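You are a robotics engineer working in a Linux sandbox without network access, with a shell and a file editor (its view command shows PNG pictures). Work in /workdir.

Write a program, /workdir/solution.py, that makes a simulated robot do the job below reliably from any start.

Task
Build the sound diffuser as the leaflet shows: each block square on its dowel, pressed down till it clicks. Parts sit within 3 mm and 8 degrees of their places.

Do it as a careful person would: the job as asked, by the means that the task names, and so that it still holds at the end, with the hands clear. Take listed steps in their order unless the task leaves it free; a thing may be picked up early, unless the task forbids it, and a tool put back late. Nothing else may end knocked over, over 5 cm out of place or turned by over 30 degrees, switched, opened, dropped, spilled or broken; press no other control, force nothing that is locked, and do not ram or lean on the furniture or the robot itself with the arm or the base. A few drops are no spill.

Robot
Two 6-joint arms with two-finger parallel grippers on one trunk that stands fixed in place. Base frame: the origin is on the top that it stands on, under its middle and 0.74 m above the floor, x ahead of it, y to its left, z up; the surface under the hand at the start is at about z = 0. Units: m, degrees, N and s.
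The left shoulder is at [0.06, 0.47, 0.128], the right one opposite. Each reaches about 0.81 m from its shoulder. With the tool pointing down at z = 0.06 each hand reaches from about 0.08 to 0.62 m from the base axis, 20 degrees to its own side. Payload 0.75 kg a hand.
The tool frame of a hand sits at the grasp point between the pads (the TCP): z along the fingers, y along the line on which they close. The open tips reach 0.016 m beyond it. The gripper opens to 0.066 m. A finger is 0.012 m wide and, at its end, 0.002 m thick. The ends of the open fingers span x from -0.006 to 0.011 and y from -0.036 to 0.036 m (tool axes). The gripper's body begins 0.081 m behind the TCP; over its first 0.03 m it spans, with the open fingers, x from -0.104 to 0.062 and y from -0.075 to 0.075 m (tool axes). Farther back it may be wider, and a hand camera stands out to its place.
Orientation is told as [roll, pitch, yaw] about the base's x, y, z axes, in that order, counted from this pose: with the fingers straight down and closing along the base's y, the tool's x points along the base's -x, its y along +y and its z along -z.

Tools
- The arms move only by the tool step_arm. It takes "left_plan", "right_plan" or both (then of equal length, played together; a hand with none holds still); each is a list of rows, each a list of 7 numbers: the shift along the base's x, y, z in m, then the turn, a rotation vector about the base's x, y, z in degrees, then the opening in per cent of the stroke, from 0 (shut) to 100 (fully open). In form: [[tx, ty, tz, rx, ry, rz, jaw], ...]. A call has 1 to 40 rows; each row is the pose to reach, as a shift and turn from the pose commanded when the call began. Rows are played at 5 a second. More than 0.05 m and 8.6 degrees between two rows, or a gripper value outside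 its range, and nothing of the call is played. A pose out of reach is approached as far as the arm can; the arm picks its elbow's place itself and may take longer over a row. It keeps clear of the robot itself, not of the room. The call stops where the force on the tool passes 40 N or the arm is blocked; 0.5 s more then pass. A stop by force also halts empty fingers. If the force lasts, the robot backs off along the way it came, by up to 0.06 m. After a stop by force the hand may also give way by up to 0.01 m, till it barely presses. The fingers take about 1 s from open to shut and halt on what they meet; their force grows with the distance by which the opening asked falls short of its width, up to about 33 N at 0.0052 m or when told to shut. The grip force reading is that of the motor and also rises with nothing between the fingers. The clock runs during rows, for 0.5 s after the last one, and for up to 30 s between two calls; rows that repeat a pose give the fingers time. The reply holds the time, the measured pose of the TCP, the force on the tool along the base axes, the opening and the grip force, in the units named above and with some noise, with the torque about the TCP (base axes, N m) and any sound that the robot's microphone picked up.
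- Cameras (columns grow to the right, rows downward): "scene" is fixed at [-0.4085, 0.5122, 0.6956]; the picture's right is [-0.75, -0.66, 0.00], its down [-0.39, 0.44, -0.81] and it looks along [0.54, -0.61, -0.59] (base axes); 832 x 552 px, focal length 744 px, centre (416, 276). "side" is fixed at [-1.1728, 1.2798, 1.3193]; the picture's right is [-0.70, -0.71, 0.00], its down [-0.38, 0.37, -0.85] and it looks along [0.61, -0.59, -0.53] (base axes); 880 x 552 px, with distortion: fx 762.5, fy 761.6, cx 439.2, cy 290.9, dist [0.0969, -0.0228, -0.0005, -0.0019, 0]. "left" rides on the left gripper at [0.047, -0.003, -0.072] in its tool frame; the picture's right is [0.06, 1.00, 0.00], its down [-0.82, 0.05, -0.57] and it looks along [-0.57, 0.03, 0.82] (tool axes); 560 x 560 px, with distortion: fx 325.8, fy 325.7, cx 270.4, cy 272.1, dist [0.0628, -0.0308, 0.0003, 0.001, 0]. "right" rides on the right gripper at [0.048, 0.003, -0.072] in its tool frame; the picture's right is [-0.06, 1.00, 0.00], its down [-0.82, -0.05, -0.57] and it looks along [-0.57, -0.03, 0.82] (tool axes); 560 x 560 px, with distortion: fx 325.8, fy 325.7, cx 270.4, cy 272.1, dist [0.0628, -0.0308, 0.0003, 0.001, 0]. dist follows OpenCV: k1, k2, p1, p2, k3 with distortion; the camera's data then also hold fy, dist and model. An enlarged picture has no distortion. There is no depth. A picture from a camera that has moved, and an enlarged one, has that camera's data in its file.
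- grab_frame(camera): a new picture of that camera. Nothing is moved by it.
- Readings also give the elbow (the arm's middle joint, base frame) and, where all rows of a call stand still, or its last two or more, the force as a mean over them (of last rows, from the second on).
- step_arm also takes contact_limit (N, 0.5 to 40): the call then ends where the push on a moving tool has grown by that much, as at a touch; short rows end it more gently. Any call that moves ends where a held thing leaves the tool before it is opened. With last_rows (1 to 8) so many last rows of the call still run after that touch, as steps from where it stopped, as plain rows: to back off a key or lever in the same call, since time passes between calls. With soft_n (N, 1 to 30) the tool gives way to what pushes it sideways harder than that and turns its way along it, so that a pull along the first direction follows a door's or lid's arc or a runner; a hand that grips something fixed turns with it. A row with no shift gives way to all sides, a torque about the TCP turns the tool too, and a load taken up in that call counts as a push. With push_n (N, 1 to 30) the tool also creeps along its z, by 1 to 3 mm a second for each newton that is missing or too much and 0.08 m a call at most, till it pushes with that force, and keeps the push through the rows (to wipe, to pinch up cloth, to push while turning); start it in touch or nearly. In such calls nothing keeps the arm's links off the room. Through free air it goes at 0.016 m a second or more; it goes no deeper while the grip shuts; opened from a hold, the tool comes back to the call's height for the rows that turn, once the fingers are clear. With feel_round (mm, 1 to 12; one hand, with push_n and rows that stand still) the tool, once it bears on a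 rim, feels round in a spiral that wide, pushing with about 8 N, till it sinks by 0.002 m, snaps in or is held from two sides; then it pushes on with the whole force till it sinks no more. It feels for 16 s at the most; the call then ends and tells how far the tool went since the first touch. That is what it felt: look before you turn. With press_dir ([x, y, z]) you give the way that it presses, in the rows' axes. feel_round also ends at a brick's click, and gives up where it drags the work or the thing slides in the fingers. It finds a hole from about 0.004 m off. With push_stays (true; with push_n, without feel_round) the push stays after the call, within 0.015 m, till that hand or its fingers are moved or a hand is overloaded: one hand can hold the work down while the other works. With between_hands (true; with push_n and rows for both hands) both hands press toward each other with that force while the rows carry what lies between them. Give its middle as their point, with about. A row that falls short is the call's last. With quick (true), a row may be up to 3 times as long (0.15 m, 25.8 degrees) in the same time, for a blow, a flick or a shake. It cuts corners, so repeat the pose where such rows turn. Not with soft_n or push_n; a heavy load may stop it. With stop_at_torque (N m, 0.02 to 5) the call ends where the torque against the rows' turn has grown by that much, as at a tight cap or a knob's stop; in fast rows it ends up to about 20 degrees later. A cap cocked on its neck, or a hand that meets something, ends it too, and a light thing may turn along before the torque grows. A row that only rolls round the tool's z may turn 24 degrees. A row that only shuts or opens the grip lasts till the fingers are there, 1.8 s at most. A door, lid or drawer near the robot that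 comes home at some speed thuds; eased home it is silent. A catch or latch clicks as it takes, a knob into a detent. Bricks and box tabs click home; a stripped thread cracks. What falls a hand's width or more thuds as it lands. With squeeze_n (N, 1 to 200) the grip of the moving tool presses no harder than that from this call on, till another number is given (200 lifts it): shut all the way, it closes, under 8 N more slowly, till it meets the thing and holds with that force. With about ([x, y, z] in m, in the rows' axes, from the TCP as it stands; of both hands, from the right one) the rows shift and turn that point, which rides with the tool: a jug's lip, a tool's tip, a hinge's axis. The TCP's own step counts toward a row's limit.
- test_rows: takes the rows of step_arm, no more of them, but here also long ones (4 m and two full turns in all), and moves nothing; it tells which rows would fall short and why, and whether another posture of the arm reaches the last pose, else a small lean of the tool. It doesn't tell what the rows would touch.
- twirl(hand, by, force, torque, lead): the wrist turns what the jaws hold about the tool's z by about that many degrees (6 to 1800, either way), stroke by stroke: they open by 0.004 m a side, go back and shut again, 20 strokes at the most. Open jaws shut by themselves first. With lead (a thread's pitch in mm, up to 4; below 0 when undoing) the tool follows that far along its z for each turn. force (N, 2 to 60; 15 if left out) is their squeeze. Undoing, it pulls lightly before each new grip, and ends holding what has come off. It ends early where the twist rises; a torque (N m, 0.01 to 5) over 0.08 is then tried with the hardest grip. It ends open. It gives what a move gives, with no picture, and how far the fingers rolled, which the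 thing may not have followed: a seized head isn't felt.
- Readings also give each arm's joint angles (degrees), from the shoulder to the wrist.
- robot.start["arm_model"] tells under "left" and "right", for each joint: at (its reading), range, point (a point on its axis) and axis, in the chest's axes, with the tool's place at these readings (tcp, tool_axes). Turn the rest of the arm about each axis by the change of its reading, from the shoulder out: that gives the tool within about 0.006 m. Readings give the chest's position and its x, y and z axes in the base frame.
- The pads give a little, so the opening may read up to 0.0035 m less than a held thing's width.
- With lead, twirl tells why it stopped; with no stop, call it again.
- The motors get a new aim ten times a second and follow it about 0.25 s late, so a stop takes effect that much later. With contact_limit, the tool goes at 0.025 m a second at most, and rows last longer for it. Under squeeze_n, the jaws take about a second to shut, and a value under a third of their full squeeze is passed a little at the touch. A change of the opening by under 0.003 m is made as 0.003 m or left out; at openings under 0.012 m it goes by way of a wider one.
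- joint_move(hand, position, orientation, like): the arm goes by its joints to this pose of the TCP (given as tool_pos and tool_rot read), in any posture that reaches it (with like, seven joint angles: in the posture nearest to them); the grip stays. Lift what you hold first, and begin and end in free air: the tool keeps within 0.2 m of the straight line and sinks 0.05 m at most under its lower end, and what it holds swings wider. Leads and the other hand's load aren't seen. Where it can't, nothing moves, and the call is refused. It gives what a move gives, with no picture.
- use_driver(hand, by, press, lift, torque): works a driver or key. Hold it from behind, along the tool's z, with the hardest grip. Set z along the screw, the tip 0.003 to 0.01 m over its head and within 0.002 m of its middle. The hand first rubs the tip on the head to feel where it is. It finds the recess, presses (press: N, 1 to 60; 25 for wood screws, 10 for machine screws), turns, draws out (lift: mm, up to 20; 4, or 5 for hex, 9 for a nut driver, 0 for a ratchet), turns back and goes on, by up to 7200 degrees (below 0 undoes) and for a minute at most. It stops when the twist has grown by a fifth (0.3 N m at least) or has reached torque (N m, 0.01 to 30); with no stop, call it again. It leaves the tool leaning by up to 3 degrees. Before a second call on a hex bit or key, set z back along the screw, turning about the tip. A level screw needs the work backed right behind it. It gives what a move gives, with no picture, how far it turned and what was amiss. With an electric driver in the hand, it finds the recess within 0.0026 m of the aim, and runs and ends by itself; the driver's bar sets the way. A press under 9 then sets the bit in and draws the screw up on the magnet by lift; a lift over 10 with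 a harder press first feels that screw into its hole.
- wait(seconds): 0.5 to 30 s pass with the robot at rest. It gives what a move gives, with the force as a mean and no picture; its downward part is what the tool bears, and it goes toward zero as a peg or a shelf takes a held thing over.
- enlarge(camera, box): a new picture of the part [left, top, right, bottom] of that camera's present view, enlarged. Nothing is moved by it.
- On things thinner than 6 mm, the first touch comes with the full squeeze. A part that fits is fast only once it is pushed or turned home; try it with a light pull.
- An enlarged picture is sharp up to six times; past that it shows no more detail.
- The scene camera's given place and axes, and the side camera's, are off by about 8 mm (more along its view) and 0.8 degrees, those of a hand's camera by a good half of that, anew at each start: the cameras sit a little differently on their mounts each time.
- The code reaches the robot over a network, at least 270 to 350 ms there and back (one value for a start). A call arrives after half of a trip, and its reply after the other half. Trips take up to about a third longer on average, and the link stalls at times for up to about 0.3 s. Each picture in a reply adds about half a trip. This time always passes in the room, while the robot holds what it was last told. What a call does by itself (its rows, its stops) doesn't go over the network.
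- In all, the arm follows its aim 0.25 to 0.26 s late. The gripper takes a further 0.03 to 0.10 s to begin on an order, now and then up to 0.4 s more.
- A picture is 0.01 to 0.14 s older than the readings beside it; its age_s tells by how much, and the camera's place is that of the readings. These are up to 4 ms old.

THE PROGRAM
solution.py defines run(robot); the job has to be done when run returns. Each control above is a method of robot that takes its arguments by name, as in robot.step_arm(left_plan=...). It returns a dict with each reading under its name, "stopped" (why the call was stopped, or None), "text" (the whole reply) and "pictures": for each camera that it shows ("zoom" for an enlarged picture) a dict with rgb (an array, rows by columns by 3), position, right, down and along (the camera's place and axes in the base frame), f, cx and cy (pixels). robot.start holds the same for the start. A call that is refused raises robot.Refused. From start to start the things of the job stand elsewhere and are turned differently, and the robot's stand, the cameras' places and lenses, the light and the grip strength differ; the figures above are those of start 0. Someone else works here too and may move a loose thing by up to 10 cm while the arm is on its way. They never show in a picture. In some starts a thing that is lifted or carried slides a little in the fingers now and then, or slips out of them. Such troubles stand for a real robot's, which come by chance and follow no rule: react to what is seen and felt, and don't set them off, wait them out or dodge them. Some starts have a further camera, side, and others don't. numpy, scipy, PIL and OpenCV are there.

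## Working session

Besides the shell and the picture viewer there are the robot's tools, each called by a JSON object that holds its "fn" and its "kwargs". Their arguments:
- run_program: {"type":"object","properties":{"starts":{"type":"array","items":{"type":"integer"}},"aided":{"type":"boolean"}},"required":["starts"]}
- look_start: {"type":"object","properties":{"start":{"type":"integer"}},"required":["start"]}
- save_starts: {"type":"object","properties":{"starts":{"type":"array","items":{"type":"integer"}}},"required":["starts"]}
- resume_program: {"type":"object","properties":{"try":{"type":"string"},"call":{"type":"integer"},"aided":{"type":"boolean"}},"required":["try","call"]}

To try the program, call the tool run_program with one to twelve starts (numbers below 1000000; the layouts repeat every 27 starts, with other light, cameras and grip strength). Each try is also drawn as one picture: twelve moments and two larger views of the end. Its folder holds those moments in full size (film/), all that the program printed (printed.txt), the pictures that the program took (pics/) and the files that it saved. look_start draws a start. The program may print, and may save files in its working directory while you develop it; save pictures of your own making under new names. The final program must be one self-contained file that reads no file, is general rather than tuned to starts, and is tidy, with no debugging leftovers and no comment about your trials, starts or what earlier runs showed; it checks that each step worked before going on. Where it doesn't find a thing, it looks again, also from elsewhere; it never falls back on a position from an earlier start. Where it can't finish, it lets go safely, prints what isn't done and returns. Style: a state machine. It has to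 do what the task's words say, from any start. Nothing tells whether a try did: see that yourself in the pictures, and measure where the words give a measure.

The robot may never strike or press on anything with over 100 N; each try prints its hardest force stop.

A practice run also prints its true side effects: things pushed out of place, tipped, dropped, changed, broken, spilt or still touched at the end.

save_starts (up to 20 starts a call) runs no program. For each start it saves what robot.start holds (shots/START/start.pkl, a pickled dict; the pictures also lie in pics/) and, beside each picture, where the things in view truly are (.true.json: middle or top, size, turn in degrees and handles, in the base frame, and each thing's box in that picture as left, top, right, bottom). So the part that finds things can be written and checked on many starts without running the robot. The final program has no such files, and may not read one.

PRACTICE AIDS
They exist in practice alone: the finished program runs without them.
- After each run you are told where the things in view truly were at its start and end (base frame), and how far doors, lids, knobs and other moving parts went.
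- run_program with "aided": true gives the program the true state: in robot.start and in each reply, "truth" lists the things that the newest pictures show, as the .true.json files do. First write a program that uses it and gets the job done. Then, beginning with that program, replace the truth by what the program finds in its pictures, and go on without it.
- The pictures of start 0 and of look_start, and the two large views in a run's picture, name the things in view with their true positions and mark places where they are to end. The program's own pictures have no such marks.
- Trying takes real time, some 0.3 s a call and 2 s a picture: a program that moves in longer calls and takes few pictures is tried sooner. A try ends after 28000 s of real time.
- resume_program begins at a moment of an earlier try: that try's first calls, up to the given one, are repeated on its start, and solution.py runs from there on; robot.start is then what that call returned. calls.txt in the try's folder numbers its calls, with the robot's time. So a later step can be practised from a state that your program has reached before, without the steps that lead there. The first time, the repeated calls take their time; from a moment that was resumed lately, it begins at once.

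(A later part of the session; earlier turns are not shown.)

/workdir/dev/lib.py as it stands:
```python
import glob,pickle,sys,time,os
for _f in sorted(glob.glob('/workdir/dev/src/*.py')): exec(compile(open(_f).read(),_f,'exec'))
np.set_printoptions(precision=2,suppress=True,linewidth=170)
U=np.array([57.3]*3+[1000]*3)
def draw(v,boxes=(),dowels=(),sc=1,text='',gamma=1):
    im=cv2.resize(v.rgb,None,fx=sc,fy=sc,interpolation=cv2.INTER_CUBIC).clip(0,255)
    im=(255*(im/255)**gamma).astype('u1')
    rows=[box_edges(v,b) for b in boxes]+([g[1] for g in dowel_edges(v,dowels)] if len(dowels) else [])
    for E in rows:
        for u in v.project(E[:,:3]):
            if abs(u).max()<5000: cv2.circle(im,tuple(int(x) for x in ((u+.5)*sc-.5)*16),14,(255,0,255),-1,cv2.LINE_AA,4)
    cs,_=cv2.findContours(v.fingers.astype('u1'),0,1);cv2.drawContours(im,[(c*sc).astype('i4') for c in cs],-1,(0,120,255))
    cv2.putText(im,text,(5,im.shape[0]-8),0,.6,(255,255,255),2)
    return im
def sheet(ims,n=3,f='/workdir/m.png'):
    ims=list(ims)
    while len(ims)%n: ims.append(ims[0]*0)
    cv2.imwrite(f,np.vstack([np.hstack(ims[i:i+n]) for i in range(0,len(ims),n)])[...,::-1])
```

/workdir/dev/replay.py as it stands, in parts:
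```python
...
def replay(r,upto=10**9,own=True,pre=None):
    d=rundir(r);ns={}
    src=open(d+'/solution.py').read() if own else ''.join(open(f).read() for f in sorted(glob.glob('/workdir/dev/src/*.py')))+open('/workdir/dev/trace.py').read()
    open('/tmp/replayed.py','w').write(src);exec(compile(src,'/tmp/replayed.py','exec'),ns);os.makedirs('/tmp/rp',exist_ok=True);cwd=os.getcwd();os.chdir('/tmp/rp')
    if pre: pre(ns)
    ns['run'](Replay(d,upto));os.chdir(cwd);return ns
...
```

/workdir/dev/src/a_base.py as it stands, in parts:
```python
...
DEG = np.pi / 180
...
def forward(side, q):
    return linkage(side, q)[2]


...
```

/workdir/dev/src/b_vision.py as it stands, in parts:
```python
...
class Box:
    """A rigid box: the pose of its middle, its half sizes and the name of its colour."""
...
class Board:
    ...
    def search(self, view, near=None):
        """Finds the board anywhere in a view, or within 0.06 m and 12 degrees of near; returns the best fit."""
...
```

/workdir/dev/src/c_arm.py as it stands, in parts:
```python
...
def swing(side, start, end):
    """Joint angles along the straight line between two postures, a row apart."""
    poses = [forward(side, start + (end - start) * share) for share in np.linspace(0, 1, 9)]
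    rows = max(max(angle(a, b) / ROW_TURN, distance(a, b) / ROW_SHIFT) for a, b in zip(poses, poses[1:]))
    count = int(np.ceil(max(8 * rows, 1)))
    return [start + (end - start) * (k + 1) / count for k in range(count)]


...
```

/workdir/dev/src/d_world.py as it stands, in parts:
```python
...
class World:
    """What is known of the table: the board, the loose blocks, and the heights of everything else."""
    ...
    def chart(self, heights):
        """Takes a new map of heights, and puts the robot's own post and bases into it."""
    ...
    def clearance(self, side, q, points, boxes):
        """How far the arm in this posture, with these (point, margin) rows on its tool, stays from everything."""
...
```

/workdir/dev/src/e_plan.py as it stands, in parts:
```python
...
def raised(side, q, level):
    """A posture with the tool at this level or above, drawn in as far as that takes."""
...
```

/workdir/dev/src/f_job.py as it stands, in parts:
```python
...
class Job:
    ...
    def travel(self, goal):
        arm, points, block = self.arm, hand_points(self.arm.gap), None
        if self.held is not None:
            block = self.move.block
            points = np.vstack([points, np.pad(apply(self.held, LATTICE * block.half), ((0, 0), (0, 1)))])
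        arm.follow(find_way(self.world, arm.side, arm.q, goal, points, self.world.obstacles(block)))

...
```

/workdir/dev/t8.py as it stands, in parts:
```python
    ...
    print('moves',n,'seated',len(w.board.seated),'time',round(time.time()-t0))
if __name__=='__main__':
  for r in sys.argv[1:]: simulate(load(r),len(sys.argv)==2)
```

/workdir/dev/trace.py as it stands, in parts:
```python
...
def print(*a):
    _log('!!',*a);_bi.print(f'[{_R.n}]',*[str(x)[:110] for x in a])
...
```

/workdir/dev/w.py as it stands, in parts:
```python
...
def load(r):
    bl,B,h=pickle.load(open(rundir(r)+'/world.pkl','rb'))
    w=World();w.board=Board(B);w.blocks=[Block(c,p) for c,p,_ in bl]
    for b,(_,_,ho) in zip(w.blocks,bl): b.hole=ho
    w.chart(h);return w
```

{"fn": "run_program", "kwargs": {"starts": [0,1,2,3,7,14]}}

```text
start 0: the program ran to its end; ended at 2162 s after 1097 calls; force stops 6, the hardest at 54 N; side effects: none; picture: runs/019_start0/film.png
truly, at the start (base frame, m): dowel board middle [0.336, 0.01, 0.02], turned -90.0 degrees; cream block middle [0.392, 0.184, 0.015], turned 127.0 degrees; cream block middle [0.4, -0.17, 0.015], turned -36.0 degrees; cream block middle [0.121, 0.105, 0.015], turned -60.0 degrees; cream block middle [0.046, -0.321, 0.015], turned -71.0 degrees; yellow block middle [0.451, -0.455, 0.019], turned -12.0 degrees; yellow block middle [0.121, 0.025, 0.019], turned 114.0 degrees; yellow block middle [0.289, -0.156, 0.019], turned -35.0 degrees; yellow block middle [0.217, 0.187, 0.019], turned 126.0 degrees; red block middle [0.123, -0.111, 0.019], turned -164.0 degrees; red block middle [0.498, -0.364, 0.019], turned -50.0 degrees; red block middle [0.356, -0.516, 0.019], turned -156.0 degrees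; red block middle [0.221, 0.279, 0.019], turned -41.0 degrees; teal block middle [0.484, -0.003, 0.019], turned -93.0 degrees; teal block middle [0.348, 0.27, 0.019], turned -142.0 degrees; teal block middle [0.258, -0.365, 0.019], turned 51.0 degrees
truly, at the end (base frame, m): dowel board middle [0.335, 0.01, 0.02], turned -90.0 degrees; cream block middle [0.256, 0.011, 0.042], turned 90.0 degrees; cream block middle [0.296, 0.09, 0.042], turned 0.0 degrees; cream block middle [0.335, -0.03, 0.042], turned -90.0 degrees; cream block middle [0.376, 0.05, 0.042], turned 0.0 degrees; yellow block middle [0.335, -0.07, 0.052], turned 179.0 degrees; yellow block middle [0.375, -0.03, 0.052], turned 180.0 degrees; yellow block middle [0.255, -0.029, 0.052], turned 0.0 degrees; yellow block middle [0.296, 0.05, 0.052], turned 179.0 degrees; red block middle [0.336, 0.01, 0.062], turned 0.0 degrees; red block middle [0.376, 0.09, 0.062], turned -1.0 degrees; red block middle [0.295, -0.07, 0.062], turned 90.0 degrees; red block middle [0.256, 0.051, 0.062], turned 90.0 degrees; teal block middle [0.376, 0.01, 0.072], turned -90.0 degrees; teal block middle [0.336, 0.09, 0.072], turned -91.0 degrees; teal block middle [0.255, -0.069, 0.072], turned 89.0 degrees
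[184] approach: no free way for the left arm
[278] approach: no free way for the left arm
[357] approach: no free way for the left arm
[441] approach: no free way for the right arm
[537] approach: no free way for the right arm
[601] approach: no free way for the right arm
[752] insert: the red block doesn't go down
[1000] set_down: stopped in row 5 (right hand): the force on the tool passed its limit at 47 N (the readings are from
[1020] set_down: stopped in row 5 (right hand): the force on the tool passed its limit at 45 N (the readings are from
[1039] set_down: stopped in row 5 (right hand): the force on the tool passed its limit at 51 N (the readings are from
[1058] set_down: stopped in row 5 (right hand): the force on the tool passed its limit at 54 N (the readings are from
[1077] set_down: stopped in row 5 (right hand): the force on the tool passed its limit at 46 N (the readings are from
[1096] set_down: stopped in row 5 (right hand): the force on the tool passed its limit at 51 N (the readings are from
[1097] recover: stopped in row 6 (right hand): the held thing left the tool; the commanded pose is now the measured o
seated 16 cpu 181

start 1: the program ran to its end; ended at 367 s after 181 calls; force stops 0; side effects: none; picture: runs/019_start1/film.png
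truly, at the start (base frame, m): dowel board middle [0.237, 0.036, 0.02], turned 91.0 degrees; cream block middle [0.315, 0.222, 0.015], turned -83.0 degrees; cream block middle [0.149, -0.176, 0.015], turned -39.0 degrees; cream block middle [0.178, 0.229, 0.015], turned 150.0 degrees; cream block middle [0.397, -0.081, 0.015], turned 31.0 degrees; yellow block middle [0.476, -0.358, 0.019], turned -8.0 degrees; yellow block middle [0.097, 0.26, 0.019], turned 153.0 degrees; yellow block middle [0.494, -0.08, 0.019], turned 177.0 degrees; yellow block middle [0.488, 0.177, 0.019], turned 0.0 degrees; red block middle [0.393, -0.199, 0.019], turned -106.0 degrees; red block middle [0.137, -0.252, 0.019], turned 179.0 degrees; red block middle [0.236, -0.37, 0.019], turned -85.0 degrees; red block middle [0.495, 0.354, 0.019], turned -144.0 degrees; teal block middle [0.478, 0.083, 0.019], turned -86.0 degrees; teal block middle [0.403, 0.257, 0.019], turned -159.0 degrees; teal block middle [0.449, -0.49, 0.019], turned -162.0 degrees
truly, at the end (base frame, m): dowel board middle [0.237, 0.036, 0.02], turned 91.0 degrees; cream block middle [0.315, 0.222, 0.015], turned -83.0 degrees; cream block middle [0.149, -0.176, 0.015], turned -39.0 degrees; cream block middle [0.178, 0.229, 0.015], turned 150.0 degrees; cream block middle [0.397, -0.081, 0.015], turned 31.0 degrees; yellow block middle [0.476, -0.358, 0.019], turned -8.0 degrees; yellow block middle [0.097, 0.26, 0.019], turned 153.0 degrees; yellow block middle [0.494, -0.08, 0.019], turned 177.0 degrees; yellow block middle [0.488, 0.177, 0.019], turned 0.0 degrees; red block middle [0.393, -0.199, 0.019], turned -106.0 degrees; red block middle [0.137, -0.252, 0.019], turned 179.0 degrees; red block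 middle [0.236, -0.37, 0.019], turned -85.0 degrees; red block middle [0.495, 0.354, 0.019], turned -144.0 degrees; teal block middle [0.478, 0.083, 0.019], turned -86.0 degrees; teal block middle [0.403, 0.257, 0.019], turned -159.0 degrees; teal block middle [0.449, -0.49, 0.019], turned -162.0 degrees
[6] study: the left arm saw the board too seldom
[44] choose: no way to take a cream block
[68] choose: no way to take a cream block
[77] choose: no way to take a cream block
[86] choose: no way to take a cream block
[95] choose: no way to take a cream block
[104] choose: no way to take a cream block
[113] choose: no way to take a cream block
[122] choose: no way to take a cream block
[131] choose: no way to take a cream block
[140] choose: no way to take a cream block
[163] choose: no way to take a cream block
[172] choose: no way to take a cream block
[181] choose: no way to take a cream block
seated 0 cpu 51

start 2: the program ran to its end; ended at 1235 s after 597 calls; force stops 0; side effects: none; picture: runs/019_start2/film.png
truly, at the start (base frame, m): dowel board middle [0.331, 0.0, 0.02], turned -92.0 degrees; cream block middle [0.191, -0.153, 0.015], turned -3.0 degrees; cream block middle [0.118, 0.061, 0.015], turned -86.0 degrees; cream block middle [0.333, 0.256, 0.015], turned 176.0 degrees; cream block middle [0.156, -0.232, 0.015], turned 33.0 degrees; yellow block middle [0.098, -0.134, 0.019], turned -39.0 degrees; yellow block middle [0.189, 0.25, 0.019], turned -95.0 degrees; yellow block middle [0.473, -0.458, 0.019], turned 175.0 degrees; yellow block middle [0.119, 0.14, 0.019], turned 72.0 degrees; red block middle [0.298, -0.222, 0.019], turned -56.0 degrees; red block middle [0.27, -0.447, 0.019], turned 130.0 degrees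; red block middle [0.109, -0.337, 0.019], turned 155.0 degrees; red block middle [0.094, 0.272, 0.019], turned -73.0 degrees; teal block middle [0.327, -0.309, 0.019], turned 10.0 degrees; teal block middle [0.337, 0.169, 0.019], turned -12.0 degrees; teal block middle [0.142, -0.027, 0.019], turned -36.0 degrees
truly, at the end (base frame, m): dowel board middle [0.33, 0.0, 0.02], turned -92.0 degrees; cream block middle [0.294, 0.081, 0.042], turned -2.0 degrees; cream block middle [0.251, 0.002, 0.042], turned 178.0 degrees; cream block middle [0.33, -0.04, 0.042], turned 88.0 degrees; cream block middle [0.373, 0.038, 0.042], turned 88.0 degrees; yellow block middle [0.293, 0.041, 0.052], turned 178.0 degrees; yellow block middle [0.329, -0.08, 0.052], turned -2.0 degrees; yellow block middle [0.37, -0.042, 0.052], turned -92.0 degrees; yellow block middle [0.25, -0.038, 0.052], turned -2.0 degrees; red block middle [0.374, 0.078, 0.062], turned -2.0 degrees; red block middle [0.27, -0.447, 0.019], turned 130.0 degrees; red block middle [0.109, -0.337, 0.019], turned 155.0 degrees; red block middle [0.331, 0.0, 0.062], turned 178.0 degrees; teal block middle [0.327, -0.309, 0.019], turned 10.0 degrees; teal block middle [0.337, 0.169, 0.019], turned -12.0 degrees; teal block middle [0.142, -0.027, 0.019], turned -36.0 degrees
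[166] approach: no free way for the left arm
[454] take: stopped in row 5 (left hand): the held thing left the tool; the commanded pose is now the measured one
[498] peek: no free way for the left arm
[507] peek: no free way for the left arm
[516] peek: no free way for the left arm
[525] peek: no free way for the left arm
[534] peek: no free way for the left arm
[543] peek: no free way for the left arm
[552] peek: no free way for the left arm
[561] peek: no free way for the left arm
[570] peek: no free way for the left arm
[579] peek: no free way for the left arm
[588] peek: no free way for the left arm
[597] peek: no free way for the left arm
seated 10 cpu 162

start 3: the program ran to its end; ended at 858 s after 409 calls; force stops 0; side effects: dm nut3 was pushed out of place; dm knob3 was pushed out of place; dm knob1 was pushed out of place; dm cap1 was pushed out of place; dm knob2 was pushed out of place; df cream2 is still touched; picture: runs/019_start3/film.png
truly, at the start (base frame, m): dowel board middle [0.323, 0.001, 0.02], turned -92.0 degrees; cream block middle [0.317, 0.181, 0.015], turned 60.0 degrees; cream block middle [0.579, -0.316, 0.015], turned -116.0 degrees; cream block middle [0.522, 0.368, 0.015], turned -136.0 degrees; cream block middle [0.12, -0.044, 0.015], turned -37.0 degrees; yellow block middle [0.414, -0.254, 0.019], turned -179.0 degrees; yellow block middle [0.426, 0.248, 0.019], turned -165.0 degrees; yellow block middle [0.343, -0.174, 0.019], turned -154.0 degrees; yellow block middle [0.198, 0.169, 0.019], turned 94.0 degrees; red block middle [0.315, -0.252, 0.019], turned 6.0 degrees; red block middle [0.25, -0.493, 0.019], turned 148.0 degrees; red block middle [0.081, -0.231, 0.019], turned 160.0 degrees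; red block middle [0.057, 0.111, 0.019], turned -110.0 degrees; teal block middle [0.345, -0.397, 0.019], turned 98.0 degrees; teal block middle [0.369, 0.311, 0.019], turned 178.0 degrees; teal block middle [0.496, -0.131, 0.019], turned -114.0 degrees
truly, at the end (base frame, m): dowel board middle [0.509, 0.333, 0.02], turned -127.0 degrees; cream block middle [0.446, 0.381, 0.042], turned -37.0 degrees; cream block middle [0.362, 0.041, 0.068], turned -2.0 degrees; cream block middle [0.486, 0.301, 0.042], turned 143.0 degrees; cream block middle [0.526, 0.42, 0.042], turned -127.0 degrees; yellow block middle [0.414, -0.254, 0.019], turned -179.0 degrees; yellow block middle [0.461, 0.488, 0.019], turned -134.0 degrees; yellow block middle [0.343, -0.174, 0.019], turned -154.0 degrees; yellow block middle [0.198, 0.169, 0.019], turned 94.0 degrees; red block middle [0.315, -0.252, 0.019], turned 6.0 degrees; red block middle [0.25, -0.493, 0.019], turned 148.0 degrees; red block middle [0.081, -0.231, 0.019], turned 160.0 degrees; red block middle [0.057, 0.111, 0.019], turned -110.0 degrees; teal block middle [0.345, -0.397, 0.019], turned 98.0 degrees; teal block middle [0.357, 0.363, 0.019], turned -126.0 degrees; teal block middle [0.496, -0.131, 0.019], turned -114.0 degrees
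[155] release: the board isn't where it was
[158] set_down: stopped in row 14 (left hand): the held thing left the tool; the commanded pose is now the measured 
[208] line_up: the board isn't where it was
[226] line_up: the board isn't where it was
[244] line_up: the board isn't where it was
[262] line_up: the board isn't where it was
[282] line_up: the board isn't where it was
[300] line_up: the board isn't where it was
[318] line_up: the board isn't where it was
[336] line_up: the board isn't where it was
[354] line_up: the board isn't where it was
[372] line_up: the board isn't where it was
[391] line_up: the board isn't where it was
[409] line_up: the board isn't where it was
seated 2 cpu 39

start 7: the program ran to its end; ended at 2370 s after 1210 calls; force stops 2, the hardest at 55 N; side effects: none; picture: runs/019_start7/film.png
truly, at the start (base frame, m): dowel board middle [0.377, 0.038, 0.02], turned -94.0 degrees; cream block middle [0.164, 0.169, 0.015], turned -92.0 degrees; cream block middle [0.234, -0.343, 0.015], turned -63.0 degrees; cream block middle [0.259, 0.291, 0.015], turned 82.0 degrees; cream block middle [0.285, -0.163, 0.015], turned -106.0 degrees; yellow block middle [0.348, -0.197, 0.019], turned -93.0 degrees; yellow block middle [0.159, 0.288, 0.019], turned 37.0 degrees; yellow block middle [0.206, 0.085, 0.019], turned 122.0 degrees; yellow block middle [0.594, 0.381, 0.019], turned 45.0 degrees; red block middle [0.078, 0.088, 0.019], turned -86.0 degrees; red block middle [0.433, -0.425, 0.019], turned -113.0 degrees; red block middle [0.098, -0.083, 0.019], turned -177.0 degrees; red block middle [0.342, 0.227, 0.019], turned -5.0 degrees; teal block middle [0.423, -0.216, 0.019], turned -107.0 degrees; teal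 block middle [0.375, 0.331, 0.019], turned -153.0 degrees; teal block middle [0.56, -0.174, 0.019], turned 155.0 degrees
truly, at the end (base frame, m): dowel board middle [0.375, 0.036, 0.02], turned -94.0 degrees; cream block middle [0.342, 0.118, 0.042], turned -95.0 degrees; cream block middle [0.418, 0.072, 0.042], turned 86.0 degrees; cream block middle [0.373, -0.004, 0.042], turned -4.0 degrees; cream block middle [0.296, 0.041, 0.042], turned -94.0 degrees; yellow block middle [0.37, -0.044, 0.052], turned 176.0 degrees; yellow block middle [0.339, 0.078, 0.052], turned 176.0 degrees; yellow block middle [0.293, 0.001, 0.052], turned 86.0 degrees; yellow block middle [0.413, -0.007, 0.052], turned 176.0 degrees; red block middle [0.299, 0.081, 0.062], turned 86.0 degrees; red block middle [0.376, 0.036, 0.062], turned 176.0 degrees; red block middle [0.33, -0.041, 0.062], turned 86.0 degrees; red block middle [0.421, 0.112, 0.062], turned -4.0 degrees; teal block middle [0.336, 0.038, 0.072], turned 85.0 degrees; teal block middle [0.29, -0.038, 0.072], turned -94.0 degrees; teal block middle [0.416, 0.033, 0.072], turned -94.0 degrees
[313] take: can't see how the yellow block sits in the fingers
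[317] set_down: can't see how the yellow block sits in the fingers
[335] take: can't see how the yellow block sits in the fingers
[339] set_down: can't see how the yellow block sits in the fingers
[343] set_down: can't see how the yellow block sits in the fingers
[347] set_down: can't see how the yellow block sits in the fingers
[351] set_down: can't see how the yellow block sits in the fingers
[883] set_down: no free way for the left arm
[1015] line_up: stopped in row 10 (right hand): the held thing left the tool; the commanded pose is now the measured 
[1039] set_down: stopped in row 5 (right hand): the force on the tool passed its limit at 46 N (the readings are from
[1134] set_down: stopped in row 5 (right hand): the force on the tool passed its limit at 55 N (the readings are from
seated 20 cpu 180

start 14: the program ran to its end; ended at 2567 s after 1246 calls; force stops 0; side effects: none; picture: runs/019_start14/film.png
truly, at the start (base frame, m): dowel board middle [0.313, 0.057, 0.02], turned 1.0 degrees; cream block middle [0.428, 0.319, 0.015], turned 174.0 degrees; cream block middle [0.081, 0.041, 0.015], turned 180.0 degrees; cream block middle [0.096, 0.266, 0.015], turned -20.0 degrees; cream block middle [0.148, 0.05, 0.015], turned 152.0 degrees; yellow block middle [0.021, -0.139, 0.019], turned 59.0 degrees; yellow block middle [0.401, 0.231, 0.019], turned -103.0 degrees; yellow block middle [0.071, -0.308, 0.019], turned 77.0 degrees; yellow block middle [0.2, 0.258, 0.019], turned 158.0 degrees; red block middle [0.202, -0.117, 0.019], turned 119.0 degrees; red block middle [0.474, -0.196, 0.019], turned -51.0 degrees; red block middle [0.329, -0.292, 0.019], turned 92.0 degrees; red block middle [0.328, 0.346, 0.019], turned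 134.0 degrees; teal block middle [0.449, -0.401, 0.019], turned -178.0 degrees; teal block middle [0.083, 0.141, 0.019], turned 156.0 degrees; teal block middle [0.34, -0.182, 0.019], turned 18.0 degrees
truly, at the end (base frame, m): dowel board middle [0.312, 0.057, 0.02], turned 1.0 degrees; cream block middle [0.351, 0.059, 0.042], turned 92.0 degrees; cream block middle [0.232, 0.016, 0.042], turned 91.0 degrees; cream block middle [0.313, -0.022, 0.042], turned 92.0 degrees; cream block middle [0.271, 0.097, 0.042], turned 92.0 degrees; yellow block middle [0.272, 0.017, 0.052], turned 91.0 degrees; yellow block middle [0.351, 0.099, 0.052], turned -179.0 degrees; yellow block middle [0.353, -0.021, 0.052], turned -89.0 degrees; yellow block middle [0.391, 0.06, 0.052], turned -89.0 degrees; red block middle [0.231, 0.096, 0.062], turned 1.0 degrees; red block middle [0.312, 0.058, 0.062], turned -179.0 degrees; red block middle [0.392, 0.02, 0.062], turned -179.0 degrees; red block middle [0.273, -0.023, 0.062], turned 2.0 degrees; teal block middle [0.312, 0.018, 0.072], turned -179.0 degrees; teal block middle [0.311, 0.098, 0.072], turned -178.0 degrees; teal block middle [0.232, 0.056, 0.072], turned 1.0 degrees
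[331] approach: no free way for the right arm
[341] approach: no free way for the right arm
[367] approach: no free way for the right arm
[377] approach: no free way for the right arm
[387] approach: no free way for the right arm
[399] take: no free way for the right arm
[411] take: no free way for the right arm
[423] take: no free way for the right arm
[435] take: no free way for the right arm
[452] set_down: no free way for the right arm
[535] peek: the red block isn't where it was
[1125] insert: the brown block doesn't go down
[1127] set_down: no free way for the left arm
seated 20 cpu 207
```

```bash
cd /workdir
awk 'NR%8<2' /tmp/mem.txt | head -8
cat > dev/st.py <<'EOF'
import sys,re,glob,numpy as np,collections
np.set_printoptions(precision=1,suppress=True,linewidth=150)
S=collections.defaultdict(list)
for f in sorted(glob.glob(f'/workdir/runs/{sys.argv[1]}*/trace.txt')):
    T=open(f).read().split('MOVE')[1:];row=[]
    for t in T:
        if 'push' not in t and 'go down' not in t: continue
        col=t.split()[0];feet=[np.array(x.split(),float) for x in re.findall(r' foot \[(.*?)\]',t)]
        pushes=re.findall(r'push (\d+) \[.*?, .*?, (.*?)\]',t);se=re.search(r'SEATED \w+ \[(.*?)\]',t)
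        n=len(feet)-(se is not None);row.append(f'{col[0]}{n}'+('' if pushes else '!'))
        if pushes: S['force'].append(float(pushes[-1][1]));S['np'].append(len(pushes));S['in'].append(feet[n-1])
        S['out']+=[x for x in feet[:n-1] if x[2]<16]
        if se: S['seat'+col].append(np.array(se[1].split(),float))
    print(f.split('/')[3],' '.join(row))
print('force',np.percentile(S['force'],[0,25,50,75,100]),collections.Counter(S['np']))
for k in S:
    if k.startswith('seat'): print(k,len(S[k]),np.mean(S[k],0),np.std(S[k],0),np.abs(S[k]).max(0))
I,O=np.array(S['in']),np.array(S['out']);ri,ro=np.hypot(*I[:,:2].T),np.hypot(*O[:,:2].T)
b=[0,.5,1,1.5,2,2.5,3,9];print('in ',np.histogram(ri,b)[0],'z',np.percentile(I[:,2],[0,50,100]));print('out',np.histogram(ro,b)[0],'z',np.histogram(O[:,2],np.arange(8,17))[0])
EOF
python3 dev/st.py 019
```

```text
Mem:            3984         872        2941          13         393        3111
 22:39:00 up  2:14,  0 users,  load average: 1.07, 0.64, 0.42
Mem:            3984        2225        1452          13         531        1759
 22:42:00 up  2:17,  0 users,  load average: 0.53, 0.60, 0.45
Mem:            3984        1739        2005          13         465        2245
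 22:45:00 up  2:20,  0 users,  load average: 0.20, 0.45, 0.42
Mem:            3984        1746        2020          13         444        2238
 22:48:00 up  2:23,  0 users,  load average: 0.43, 0.45, 0.43
019_start0 c1 c1 c2 c3 y2 y2 y2 y12 r2 r2 r2 r22! r3 t2 t2 t3 t2
019_start1 
019_start14 c3 c2 c1 c1 y2 y7 y4 y2 r3 r2 r3 r3 t3 t2 t3 t3 b2 b3 b2 b15! b15
019_start2 c1 c1 c1 c3 y3 y2 y4 y5 r2 r4
019_start3 c1 c4 c4
019_start7 c1 c1 c3 c1 y2 y2 y4 y3 r3 r2 r6 r2 t2 t8 t2 t3 b11 b2 b3 b4
force [15.2 17.5 18.5 20.  25.6] Counter({1: 57, 2: 12})
seatcream 18 [-0.4  0.2  0.2] [1.3 1.1 0.5] [2.8 1.7 1. ]
seatyellow 16 [-0.3 -0.3  0.1] [1.1 1.3 0.5] [1.8 2.1 1. ]
seatred 14 [-0.6 -0.1 -0.2] [0.8 0.8 0.5] [1.9 1.4 1.1]
seatteal 12 [-0.1  0.4 -0.1] [0.7 0.9 0.4] [1.5 2.1 0.9]
seatbrown 8 [-0.1  0.3 -0.1] [1.4 0.9 0.5] [2.4 1.8 0.9]
in  [ 4 18 28 16  3  0  0] z [3.  4.8 8.4]
out [11 19 26 21 14 17  7] z [ 0  4  9 68 34  0  0  0]
```

```bash
cd /workdir; cat > dev/tr.sh <<'EOF'
#!/bin/bash
# tr.sh run from to
awk -v a=$2 -v b=$3 '{n=substr($1,2)+0} n>=a && n<=b' /workdir/runs/$1/trace.txt | cut -c1-${4:-165}
EOF
chmod +x dev/tr.sh; dev/tr.sh 019_start0 985 1004 330; grep -A2 '^ *99[89]\|^ *1000' runs/019_start0/calls.txt | cut -c1-200 | head -4; dev/tr.sh 019_start7 1030 1043 250; dev/tr.sh 019_start3 146 158
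```

```text
[985 1914] MOVE brown [ 196 -255   18] z[-0.88 -0.47  0.  ] yaw-152 h0.4 right lean-66 d42 0.2 2.47 None [ 212. -220.   55.] cpu156
[988 1926]  seen fits2 sup1.00 n43 [-0.1  0.3 -0.1  0.8 -0.1  0.9] 2.6
[988 1926] MOVE brown [ 197 -255   19] z[-0.88 -0.47  0.01] yaw-152 h2.6 right lean-66 d42 0.18 2.47 None [ 200. -248.   55.] cpu158
[991 1931]  seen fits2 sup1.00 n43 [-0.1 -0.   0.1  0.4 -0.   0.6] 3.3
[994 1942]    settle 0 0.38
[997 1945]  hold fits1 sup0.88 n101 [ 0.4 -0.3  0.3 -1.4  0.  -0.1]
[999 1950]  hold fits29 sup1.00 n112 [ -0.3 -37.2  -0.4  -1.5   0.1 -11.6]
[1000 1953]    < step_arm [] stopped in row 5 (right hand): the force on the tool passed its limit at 47 N (the readings are from after the stop); the commanded pose is now the measured one
[1000 1953] !! set_down: stopped in row 5 (right hand): the force on the tool passed its limit at 47 N (the readings are from after the stop); the commanded pose is now the measured one
[1004 1962]  hold fits1 sup0.99 n111 [-0.4 -0.2 -0.1  0.4  0.1  0. ]
998 1950.5 s step_arm
999 1950.8 s grab_frame
1000 1953.3 s step_arm
1001 1955.7 s step_arm
[1033 2018]    settle 2 1.12
[1036 2022]  hold fits1 sup0.88 n95 [-0.7  0.   0.5 -1.6 -0.3 -0.6]
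[1038 2028]  hold fits29 sup0.99 n115 [  0.9 -17.2  -0.3  -1.1   0.1  -5.8]
[1039 2030]    < step_arm [] stopped in row 5 (right hand): the force on the tool passed its limit at 46 N (the readings are from after the stop); the commanded pose is now the measured one
[1039 2030] !! set_down: stopped in row 5 (right hand): the force on the tool passed its limit at 46 N (the readings are from after the stop); the commanded pose is now the measured one
[1043 2040]  hold fits1 sup0.94 n107 [ 0.  -0.   0.  -0.1 -0.   0. ]
[146 309]  hold fits1 sup0.86 n64 [ 0.1  0.1  0.1 -0.  -0.   0.1]
[146 309]  board fits8 sup0.52 n67 [-0.1 -0.3 -0.1  0.2 -0.4 -0.8]
[148 313]    settle 2 0.59
[149 315]    foot [ 1.7 -0.5 11.9]
[151 316]  hold fits1 sup0.84 n62 [-0.1  0.  -0.   0.   0.  -0. ]
[151 316]  board fits8 sup0.52 n68 [ 0.3  0.3  0.1 -0.5  0.3  0.8]
[151 316]    settle 0 0.68
[152 319]    foot [-1.1  0.7  5.5]
[153 322]    < step_arm ['heard: snap'] None
[153 322]    push 18 [-0.4, 0.1, 17.1] [ 0.4  0.7 -0.4]
[155 324]  hold fits1 sup0.73 n54 [-0.5 -0.3  0.3  0.  -0.  -0.3]
[155 324]  board fits8 sup0.48 n39 [0. 0. 0. 0. 0. 0.]
[155 324] !! release: the board isn't where it was
[158 333]    < step_arm [] stopped in row 14 (left hand): the held thing left the tool; the commanded pose is now the measured one
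[158 333] !! set_down: stopped in row 14 (left hand): the held thing left the tool; the commanded pose is now the measured one
```

```bash
cd /workdir/dev; cat > nw.py <<'EOF'
"""collects the find_way queries of runs"""
from lib import *
from replay import replay
import copy
def ways(r):
    f=f'/tmp/nw_{r}.pkl'
    if not os.path.exists(f):
        out=[];H={}
        def pre(ns):
            o=ns['find_way']
            def fw(w,side,a,b,P,boxes):
                key=hash(w.heights.tobytes());H[key]=w.heights.astype('f4')
                e=[ns['_R'].n,key,side,a,b,P,[(x.colour,x.pose,x.half) for x in boxes],False];out.append(e)
                p=o(w,side,a,b,P,boxes);e[-1]=len(p);return p
            ns['find_way']=fw;ns['print']=lambda *a:0
        replay(r,pre=pre);pickle.dump((out,H),open(f,'wb'))
    out,H=pickle.load(open(f,'rb'));W={}
    for n,k,side,a,b,P,boxes,ok in out:
        if k not in W: W[k]=World();W[k].chart(H[k])
        yield n,W[k],side,a,b,P,[Box(*x) for x in boxes],ok
if __name__=='__main__':
    for r in sys.argv[1:]: print(r,sum(1 for e in ways(r)))
EOF
(python3 nw.py 019_start0 019_start2 > /tmp/a.txt &  python3 nw.py 019_start14 019_start7 > /tmp/b.txt; wait); cat /tmp/a.txt /tmp/b.txt
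cat > t9.py <<'EOF'
from nw import *
for r in ('019_start0','019_start2','019_start14','019_start7'):
  last=None
  for n,w,s,a,b,P,boxes,ok in ways(r):
    if ok or last is not None and abs(last-b).max()<.02: continue
    last=b;print(r[4:],n,s,(a/DEG).round(),(b/DEG).round(),forward(s,a)[:3,3],forward(s,b)[:3,3],round(w.clearance(s,a,P,boxes),3),round(w.clearance(s,b,P,boxes),3))
    o=[]
    for level in (0.08,.13,.19,.28):
        c=[a,raised(s,a,level),raised(s,b,level),b]
        o.append([round(min(w.clearance(s,q,P,boxes) for q in [x,*swing(s,x,y)])*1e3) for x,y in zip(c,c[1:])])
    print('      ',o)
EOF
python3 t9.py
```

```text
seated 16 cpu 164
019_start0 200
seated 10 cpu 309
019_start2 144
seated 20 cpu 188
019_start14 215
seated 20 cpu 351
019_start7 202
start0 184 left [ -7. -22. 110.   0.  92.  -7.] [-65. -22. 140.   7.  38. 165.] [0.3  0.44 0.24] [0.2  0.22 0.1 ] 0.004 0.042
       [[4, -3, 42], [4, -3, 42], [4, 4, 42], [4, 4, 42]]
start0 357 left [-52.  13. 116. -51.  70. 125.] [ -7. -22. 110.   0.  92.  -7.] [0.16 0.11 0.08] [0.3  0.44 0.24] 0.015 0.004
       [[15, -4, 4], [15, -2, 4], [15, 2, 4], [15, 4, 4]]
start0 441 right [  62.   43.   52.   19.  114. -145.] [112.   3. 119. -45.  70. 117.] [ 0.22 -0.05  0.12] [ 0.06 -0.13  0.11] 0.025 0.013
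       [[25, -118, 13], [25, -104, 13], [25, -3, 4], [25, -14, 4]]
start0 494 left [ -7. -22. 110.   0.  92.  -7.] [-30.  15. 106. -16.  89. 155.] [0.3  0.44 0.24] [0.29 0.27 0.08] 0.004 0.03
       [[4, -2, 30], [4, -3, 30], [4, 4, 30], [4, 4, 30]]
start0 494 left [ -7. -22. 110.   0.  92.  -7.] [-27.  20.  92. -15.  99. 155.] [0.3  0.44 0.24] [0.34 0.27 0.11] 0.004 0.057
       [[4, 4, 57], [4, 4, 57], [4, 4, 57], [4, 4, 57]]
start0 494 left [ -7. -22. 110.   0.  92.  -7.] [-34.   5. 114. -12.  80. 150.] [0.3  0.44 0.24] [0.27 0.27 0.09] 0.004 0.045
       [[4, -7, 45], [4, -2, 45], [4, 4, 45], [4, 4, 45]]
start0 537 right [  3.  14. 101. -10.  86. 156.] [112.   3. 119. -45.  70. -63.] [ 0.4  -0.48  0.1 ] [ 0.06 -0.13  0.11] 0.046 0.013
       [[46, -50, 13], [46, -30, 13], [46, 4, 4], [46, 4, 4]]
start0 601 right [ 27.  16.  96. -16.  93. -30.] [-19.  -8. 143.  56.  52.  63.] [ 0.38 -0.36  0.11] [ 0.34 -0.43  0.08] 0.057 0.025
       [[57, 4, 25], [57, 33, 25], [57, 4, 4], [57, 19, 4]]
start2 166 left [-58.  36.  64. -13.  65.  38.] [ -7. -22. 110.   0.  92.  -7.] [ 0.33 -0.04  0.09] [0.3  0.44 0.24] 0.016 0.004
       [[16, -78, 4], [16, -76, 4], [16, -72, 4], [16, -30, 4]]
start14 331 right [  76.   23.   94.   24.   89. -140.] [ 96.   0. 113.   0.  67.  37.] [ 0.07 -0.1   0.08] [ 0.02 -0.14  0.11] 0.036 0.056
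       [[36, -150, 56], [36, -115, 56], [36, -58, 56], [36, 4, 4]]
start14 341 right [87.  4. 95.  4. 91. 26.] [  96.    0.  113.    0.   67. -143.] [ 0.07 -0.12  0.18] [ 0.02 -0.14  0.11] 0.044 0.057
       [[44, -141, 57], [44, -130, 57], [44, -80, 57], [44, 4, 4]]
start14 367 right [  79.    4.  119.   18.   61. -110.] [118.  12. 112. -37.  81. -48.] [ 0.07 -0.14  0.07] [ 0.02 -0.14  0.09] 0.014 0.046
       [[14, 4, 46], [14, 4, 46], [14, 4, 4], [14, 4, 4]]
start14 377 right [  66.   25.   66.   12.  105. -142.] [121.  17. 111. -41.  85. 138.] [ 0.19 -0.07  0.19] [ 0.01 -0.14  0.08] 0.119 0.044
       [[119, -446, 44], [119, -393, 44], [119, -308, 4], [119, -154, -370]]
start14 387 right [ 64.  -6. 100.   2.  82. -26.] [113.   8. 113. -32.  76. 126.] [ 0.2  -0.16  0.22] [ 0.03 -0.14  0.1 ] 0.162 0.047
       [[162, 4, 47], [162, 4, 47], [162, 4, 4], [162, 4, 4]]
start14 399 right [107.   3. 114. -24.  72. -64.] [102.   6. 119. -26.  64. -64.] [ 0.04 -0.14  0.1 ] [ 0.07 -0.14  0.07] 0.05 0.004
       [[50, 4, 4], [50, 4, 4], [4, 16, 4], [4, 106, -38]]
start14 402 right [107.  -2. 106. -23.  83. -69.] [ 95.  -3. 103. -10.  81. -83.] [ 0.04 -0.14  0.17] [ 0.06 -0.13  0.18] 0.115 0.06
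       [[115, 4, 60], [115, 4, 60], [115, 4, 60], [4, 64, 60]]
start14 402 right [107.  -2. 106. -23.  83. -69.] [ 93.  -4.  95. -10.  90. -87.] [ 0.04 -0.14  0.17] [ 0.07 -0.13  0.23] 0.115 0.152
       [[115, 17, 152], [115, 17, 152], [115, 4, 152], [4, 78, 152]]
start14 411 right [  78.   27.   70.    6.  103. -161.] [114.  16. 117. -45.  78. 137.] [ 0.12 -0.05  0.15] [ 0.06 -0.14  0.06] 0.099 0.004
       [[99, -321, 4], [99, -264, 4], [99, -206, 4], [99, -25, -225]]
start14 423 right [ 73.  -8. 110.   5.  77. -78.] [114.  16. 117. -45.  78. -43.] [ 0.14 -0.17  0.17] [ 0.06 -0.14  0.06] 0.12 0.004
       [[120, 4, 4], [120, 4, 4], [120, 4, 4], [120, 4, -224]]
start14 435 right [  69.   19.   81.   12.   96. -141.] [107.   9. 118. -34.  69. 125.] [ 0.16 -0.09  0.15] [ 0.07 -0.14  0.07] 0.093 0.004
       [[93, -53, 4], [93, -16, 4], [93, 4, 4], [93, 28, -117]]
start14 452 right [102.   6. 119. -26.  63. -64.] [116.  26. 115. -56.  87. 144.] [ 0.07 -0.14  0.06] [ 0.08 -0.13  0.06] 0.004 0.004
       [[4, -343, 4], [4, -309, 4], [4, -249, -247], [-60, -159, -261]]
start14 1127 left [-77.  14.  86.  33.  74. -86.] [-65.  44.  47.   3.  56.  -6.] [0.27 0.06 0.18] [ 0.35 -0.12  0.13] 0.001 0.025
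       [[1, -18, 25], [1, -18, 25], [1, -15, 25], [-1, 33, 25]]
start7 883 left [ -9.  18.  99. -13.  63. -90.] [ -4.  30. 107. -62.  98. 142.] [0.47 0.37 0.06] [0.37 0.27 0.09] 0.008 0.023
       [[2, -31, 23], [8, -62, -62], [8, -22, -65], [8, 31, -40]]
```

```bash
cd /workdir; ls -la . dev dev/src; wc -l dev/src/*
```

```text
.:
total 472
drwxr-xr-x  8 agent agent   4096 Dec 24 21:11 .
drwxr-xr-x 22 root  root    4096 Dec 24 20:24 ..
drwxr-xr-x  2 agent agent   4096 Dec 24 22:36 __pycache__
drwxr-xr-x  3 agent agent   4096 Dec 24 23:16 dev
-rw-r--r--  1 agent agent 363866 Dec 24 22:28 m.png
drwxr-xr-x  2 agent agent   4096 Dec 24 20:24 pics
drwxr-xr-x 39 agent agent   4096 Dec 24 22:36 runs
drwxr-xr-x 22 agent agent   4096 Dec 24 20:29 shots
-rw-r--r--  1 agent agent  78185 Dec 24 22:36 solution.py
drwxr-xr-x  3 agent agent   4096 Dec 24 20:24 start0

dev:
total 364
drwxr-xr-x 3 agent agent  4096 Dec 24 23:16 .
drwxr-xr-x 8 agent agent  4096 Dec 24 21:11 ..
-rw-r--r-- 1 agent agent   500 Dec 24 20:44 a1.py
-rw-r--r-- 1 agent agent  1048 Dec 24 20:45 a2.py
-rw-r--r-- 1 agent agent   551 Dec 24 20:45 a3.py
-rw-r--r-- 1 agent agent  1720 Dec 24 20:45 a4.py
-rw-r--r-- 1 agent agent   319 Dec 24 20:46 a5.py
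-rw-r--r-- 1 agent agent   409 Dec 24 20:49 a6.py
-rw-r--r-- 1 agent agent   718 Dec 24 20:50 a7.py
-rw-r--r-- 1 agent agent  1407 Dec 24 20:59 a8.py
-rw-r--r-- 1 agent agent  2076 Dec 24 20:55 arm0.py
-rwxr-xr-x 1 agent agent   211 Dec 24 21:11 build.sh
-rw-r--r-- 1 agent agent  1139 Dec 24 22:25 bv.py
-rw-r--r-- 1 agent agent  1241 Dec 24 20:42 col.py
-rw-r--r-- 1 agent agent  4172 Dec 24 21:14 e1.py
-rw-r--r-- 1 agent agent   501 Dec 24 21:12 e2.py
-rw-r--r-- 1 agent agent   457 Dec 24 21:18 e3.py
-rw-r--r-- 1 agent agent   294 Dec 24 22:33 e4.py
-rw-r--r-- 1 agent agent  1188 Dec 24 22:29 e5.py
-rw-r--r-- 1 agent agent   420 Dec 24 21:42 ed.py
-rw-r--r-- 1 agent agent   990 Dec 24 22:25 fv.py
-rw-r--r-- 1 agent agent   797 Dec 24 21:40 hm.py
-rw-r--r-- 1 agent agent  2459 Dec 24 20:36 kin.py
-rw-r--r-- 1 agent agent  1073 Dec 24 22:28 lib.py
-rw-r--r-- 1 agent agent   917 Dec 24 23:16 nw.py
-rw-r--r-- 1 agent agent  1661 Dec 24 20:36 p1.py
-rw-r--r-- 1 agent agent  1072 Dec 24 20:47 p2.py
-rw-r--r-- 1 agent agent  1368 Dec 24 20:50 p3.py
-rw-r--r-- 1 agent agent  1341 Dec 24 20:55 p4.py
-rw-r--r-- 1 agent agent 80335 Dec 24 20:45 pnp0.pkl
-rw-r--r-- 1 agent agent 80335 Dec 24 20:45 pnp4.pkl
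-rw-r--r-- 1 agent agent  1600 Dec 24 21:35 replay.py
-rw-r--r-- 1 agent agent   393 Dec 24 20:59 show.py
drwxr-xr-x 2 agent agent  4096 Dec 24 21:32 src
-rw-r--r-- 1 agent agent  1357 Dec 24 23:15 st.py
-rw-r--r-- 1 agent agent    14 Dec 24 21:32 stop.py
-rw-r--r-- 1 agent agent   760 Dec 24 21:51 sv.py
-rw-r--r-- 1 agent agent   694 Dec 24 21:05 t1.py
-rw-r--r-- 1 agent agent   913 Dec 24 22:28 t10.py
-rw-r--r-- 1 agent agent   973 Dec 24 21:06 t2.py
-rw-r--r-- 1 agent agent   561 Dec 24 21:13 t3.py
-rw-r--r-- 1 agent agent   451 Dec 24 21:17 t4.py
-rw-r--r-- 1 agent agent   634 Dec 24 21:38 t5.py
-rw-r--r-- 1 agent agent  1473 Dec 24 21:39 t6.py
-rw-r--r-- 1 agent agent   496 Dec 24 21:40 t7.py
-rw-r--r-- 1 agent agent  1258 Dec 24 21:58 t8.py
-rw-r--r-- 1 agent agent   597 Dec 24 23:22 t9.py
-rwxr-xr-x 1 agent agent   133 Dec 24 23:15 tr.sh
-rw-r--r-- 1 agent agent  3899 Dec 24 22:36 trace.py
-rw-r--r-- 1 agent agent  6266 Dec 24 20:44 vis0.py
-rw-r--r-- 1 agent agent   258 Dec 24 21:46 w.py

dev/src:
total 92
drwxr-xr-x 2 agent agent  4096 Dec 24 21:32 .
drwxr-xr-x 3 agent agent  4096 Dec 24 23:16 ..
-rw-r--r-- 1 agent agent  6658 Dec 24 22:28 a_base.py
-rw-r--r-- 1 agent agent 18622 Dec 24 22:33 b_vision.py
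-rw-r--r-- 1 agent agent  9105 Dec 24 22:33 c_arm.py
-rw-r--r-- 1 agent agent 12039 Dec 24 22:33 d_world.py
-rw-r--r-- 1 agent agent  9176 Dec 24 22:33 e_plan.py
-rw-r--r-- 1 agent agent 18392 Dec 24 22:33 f_job.py
  176 dev/src/a_base.py
  347 dev/src/b_vision.py
  194 dev/src/c_arm.py
  219 dev/src/d_world.py
  176 dev/src/e_plan.py
  396 dev/src/f_job.py
 1508 total
```

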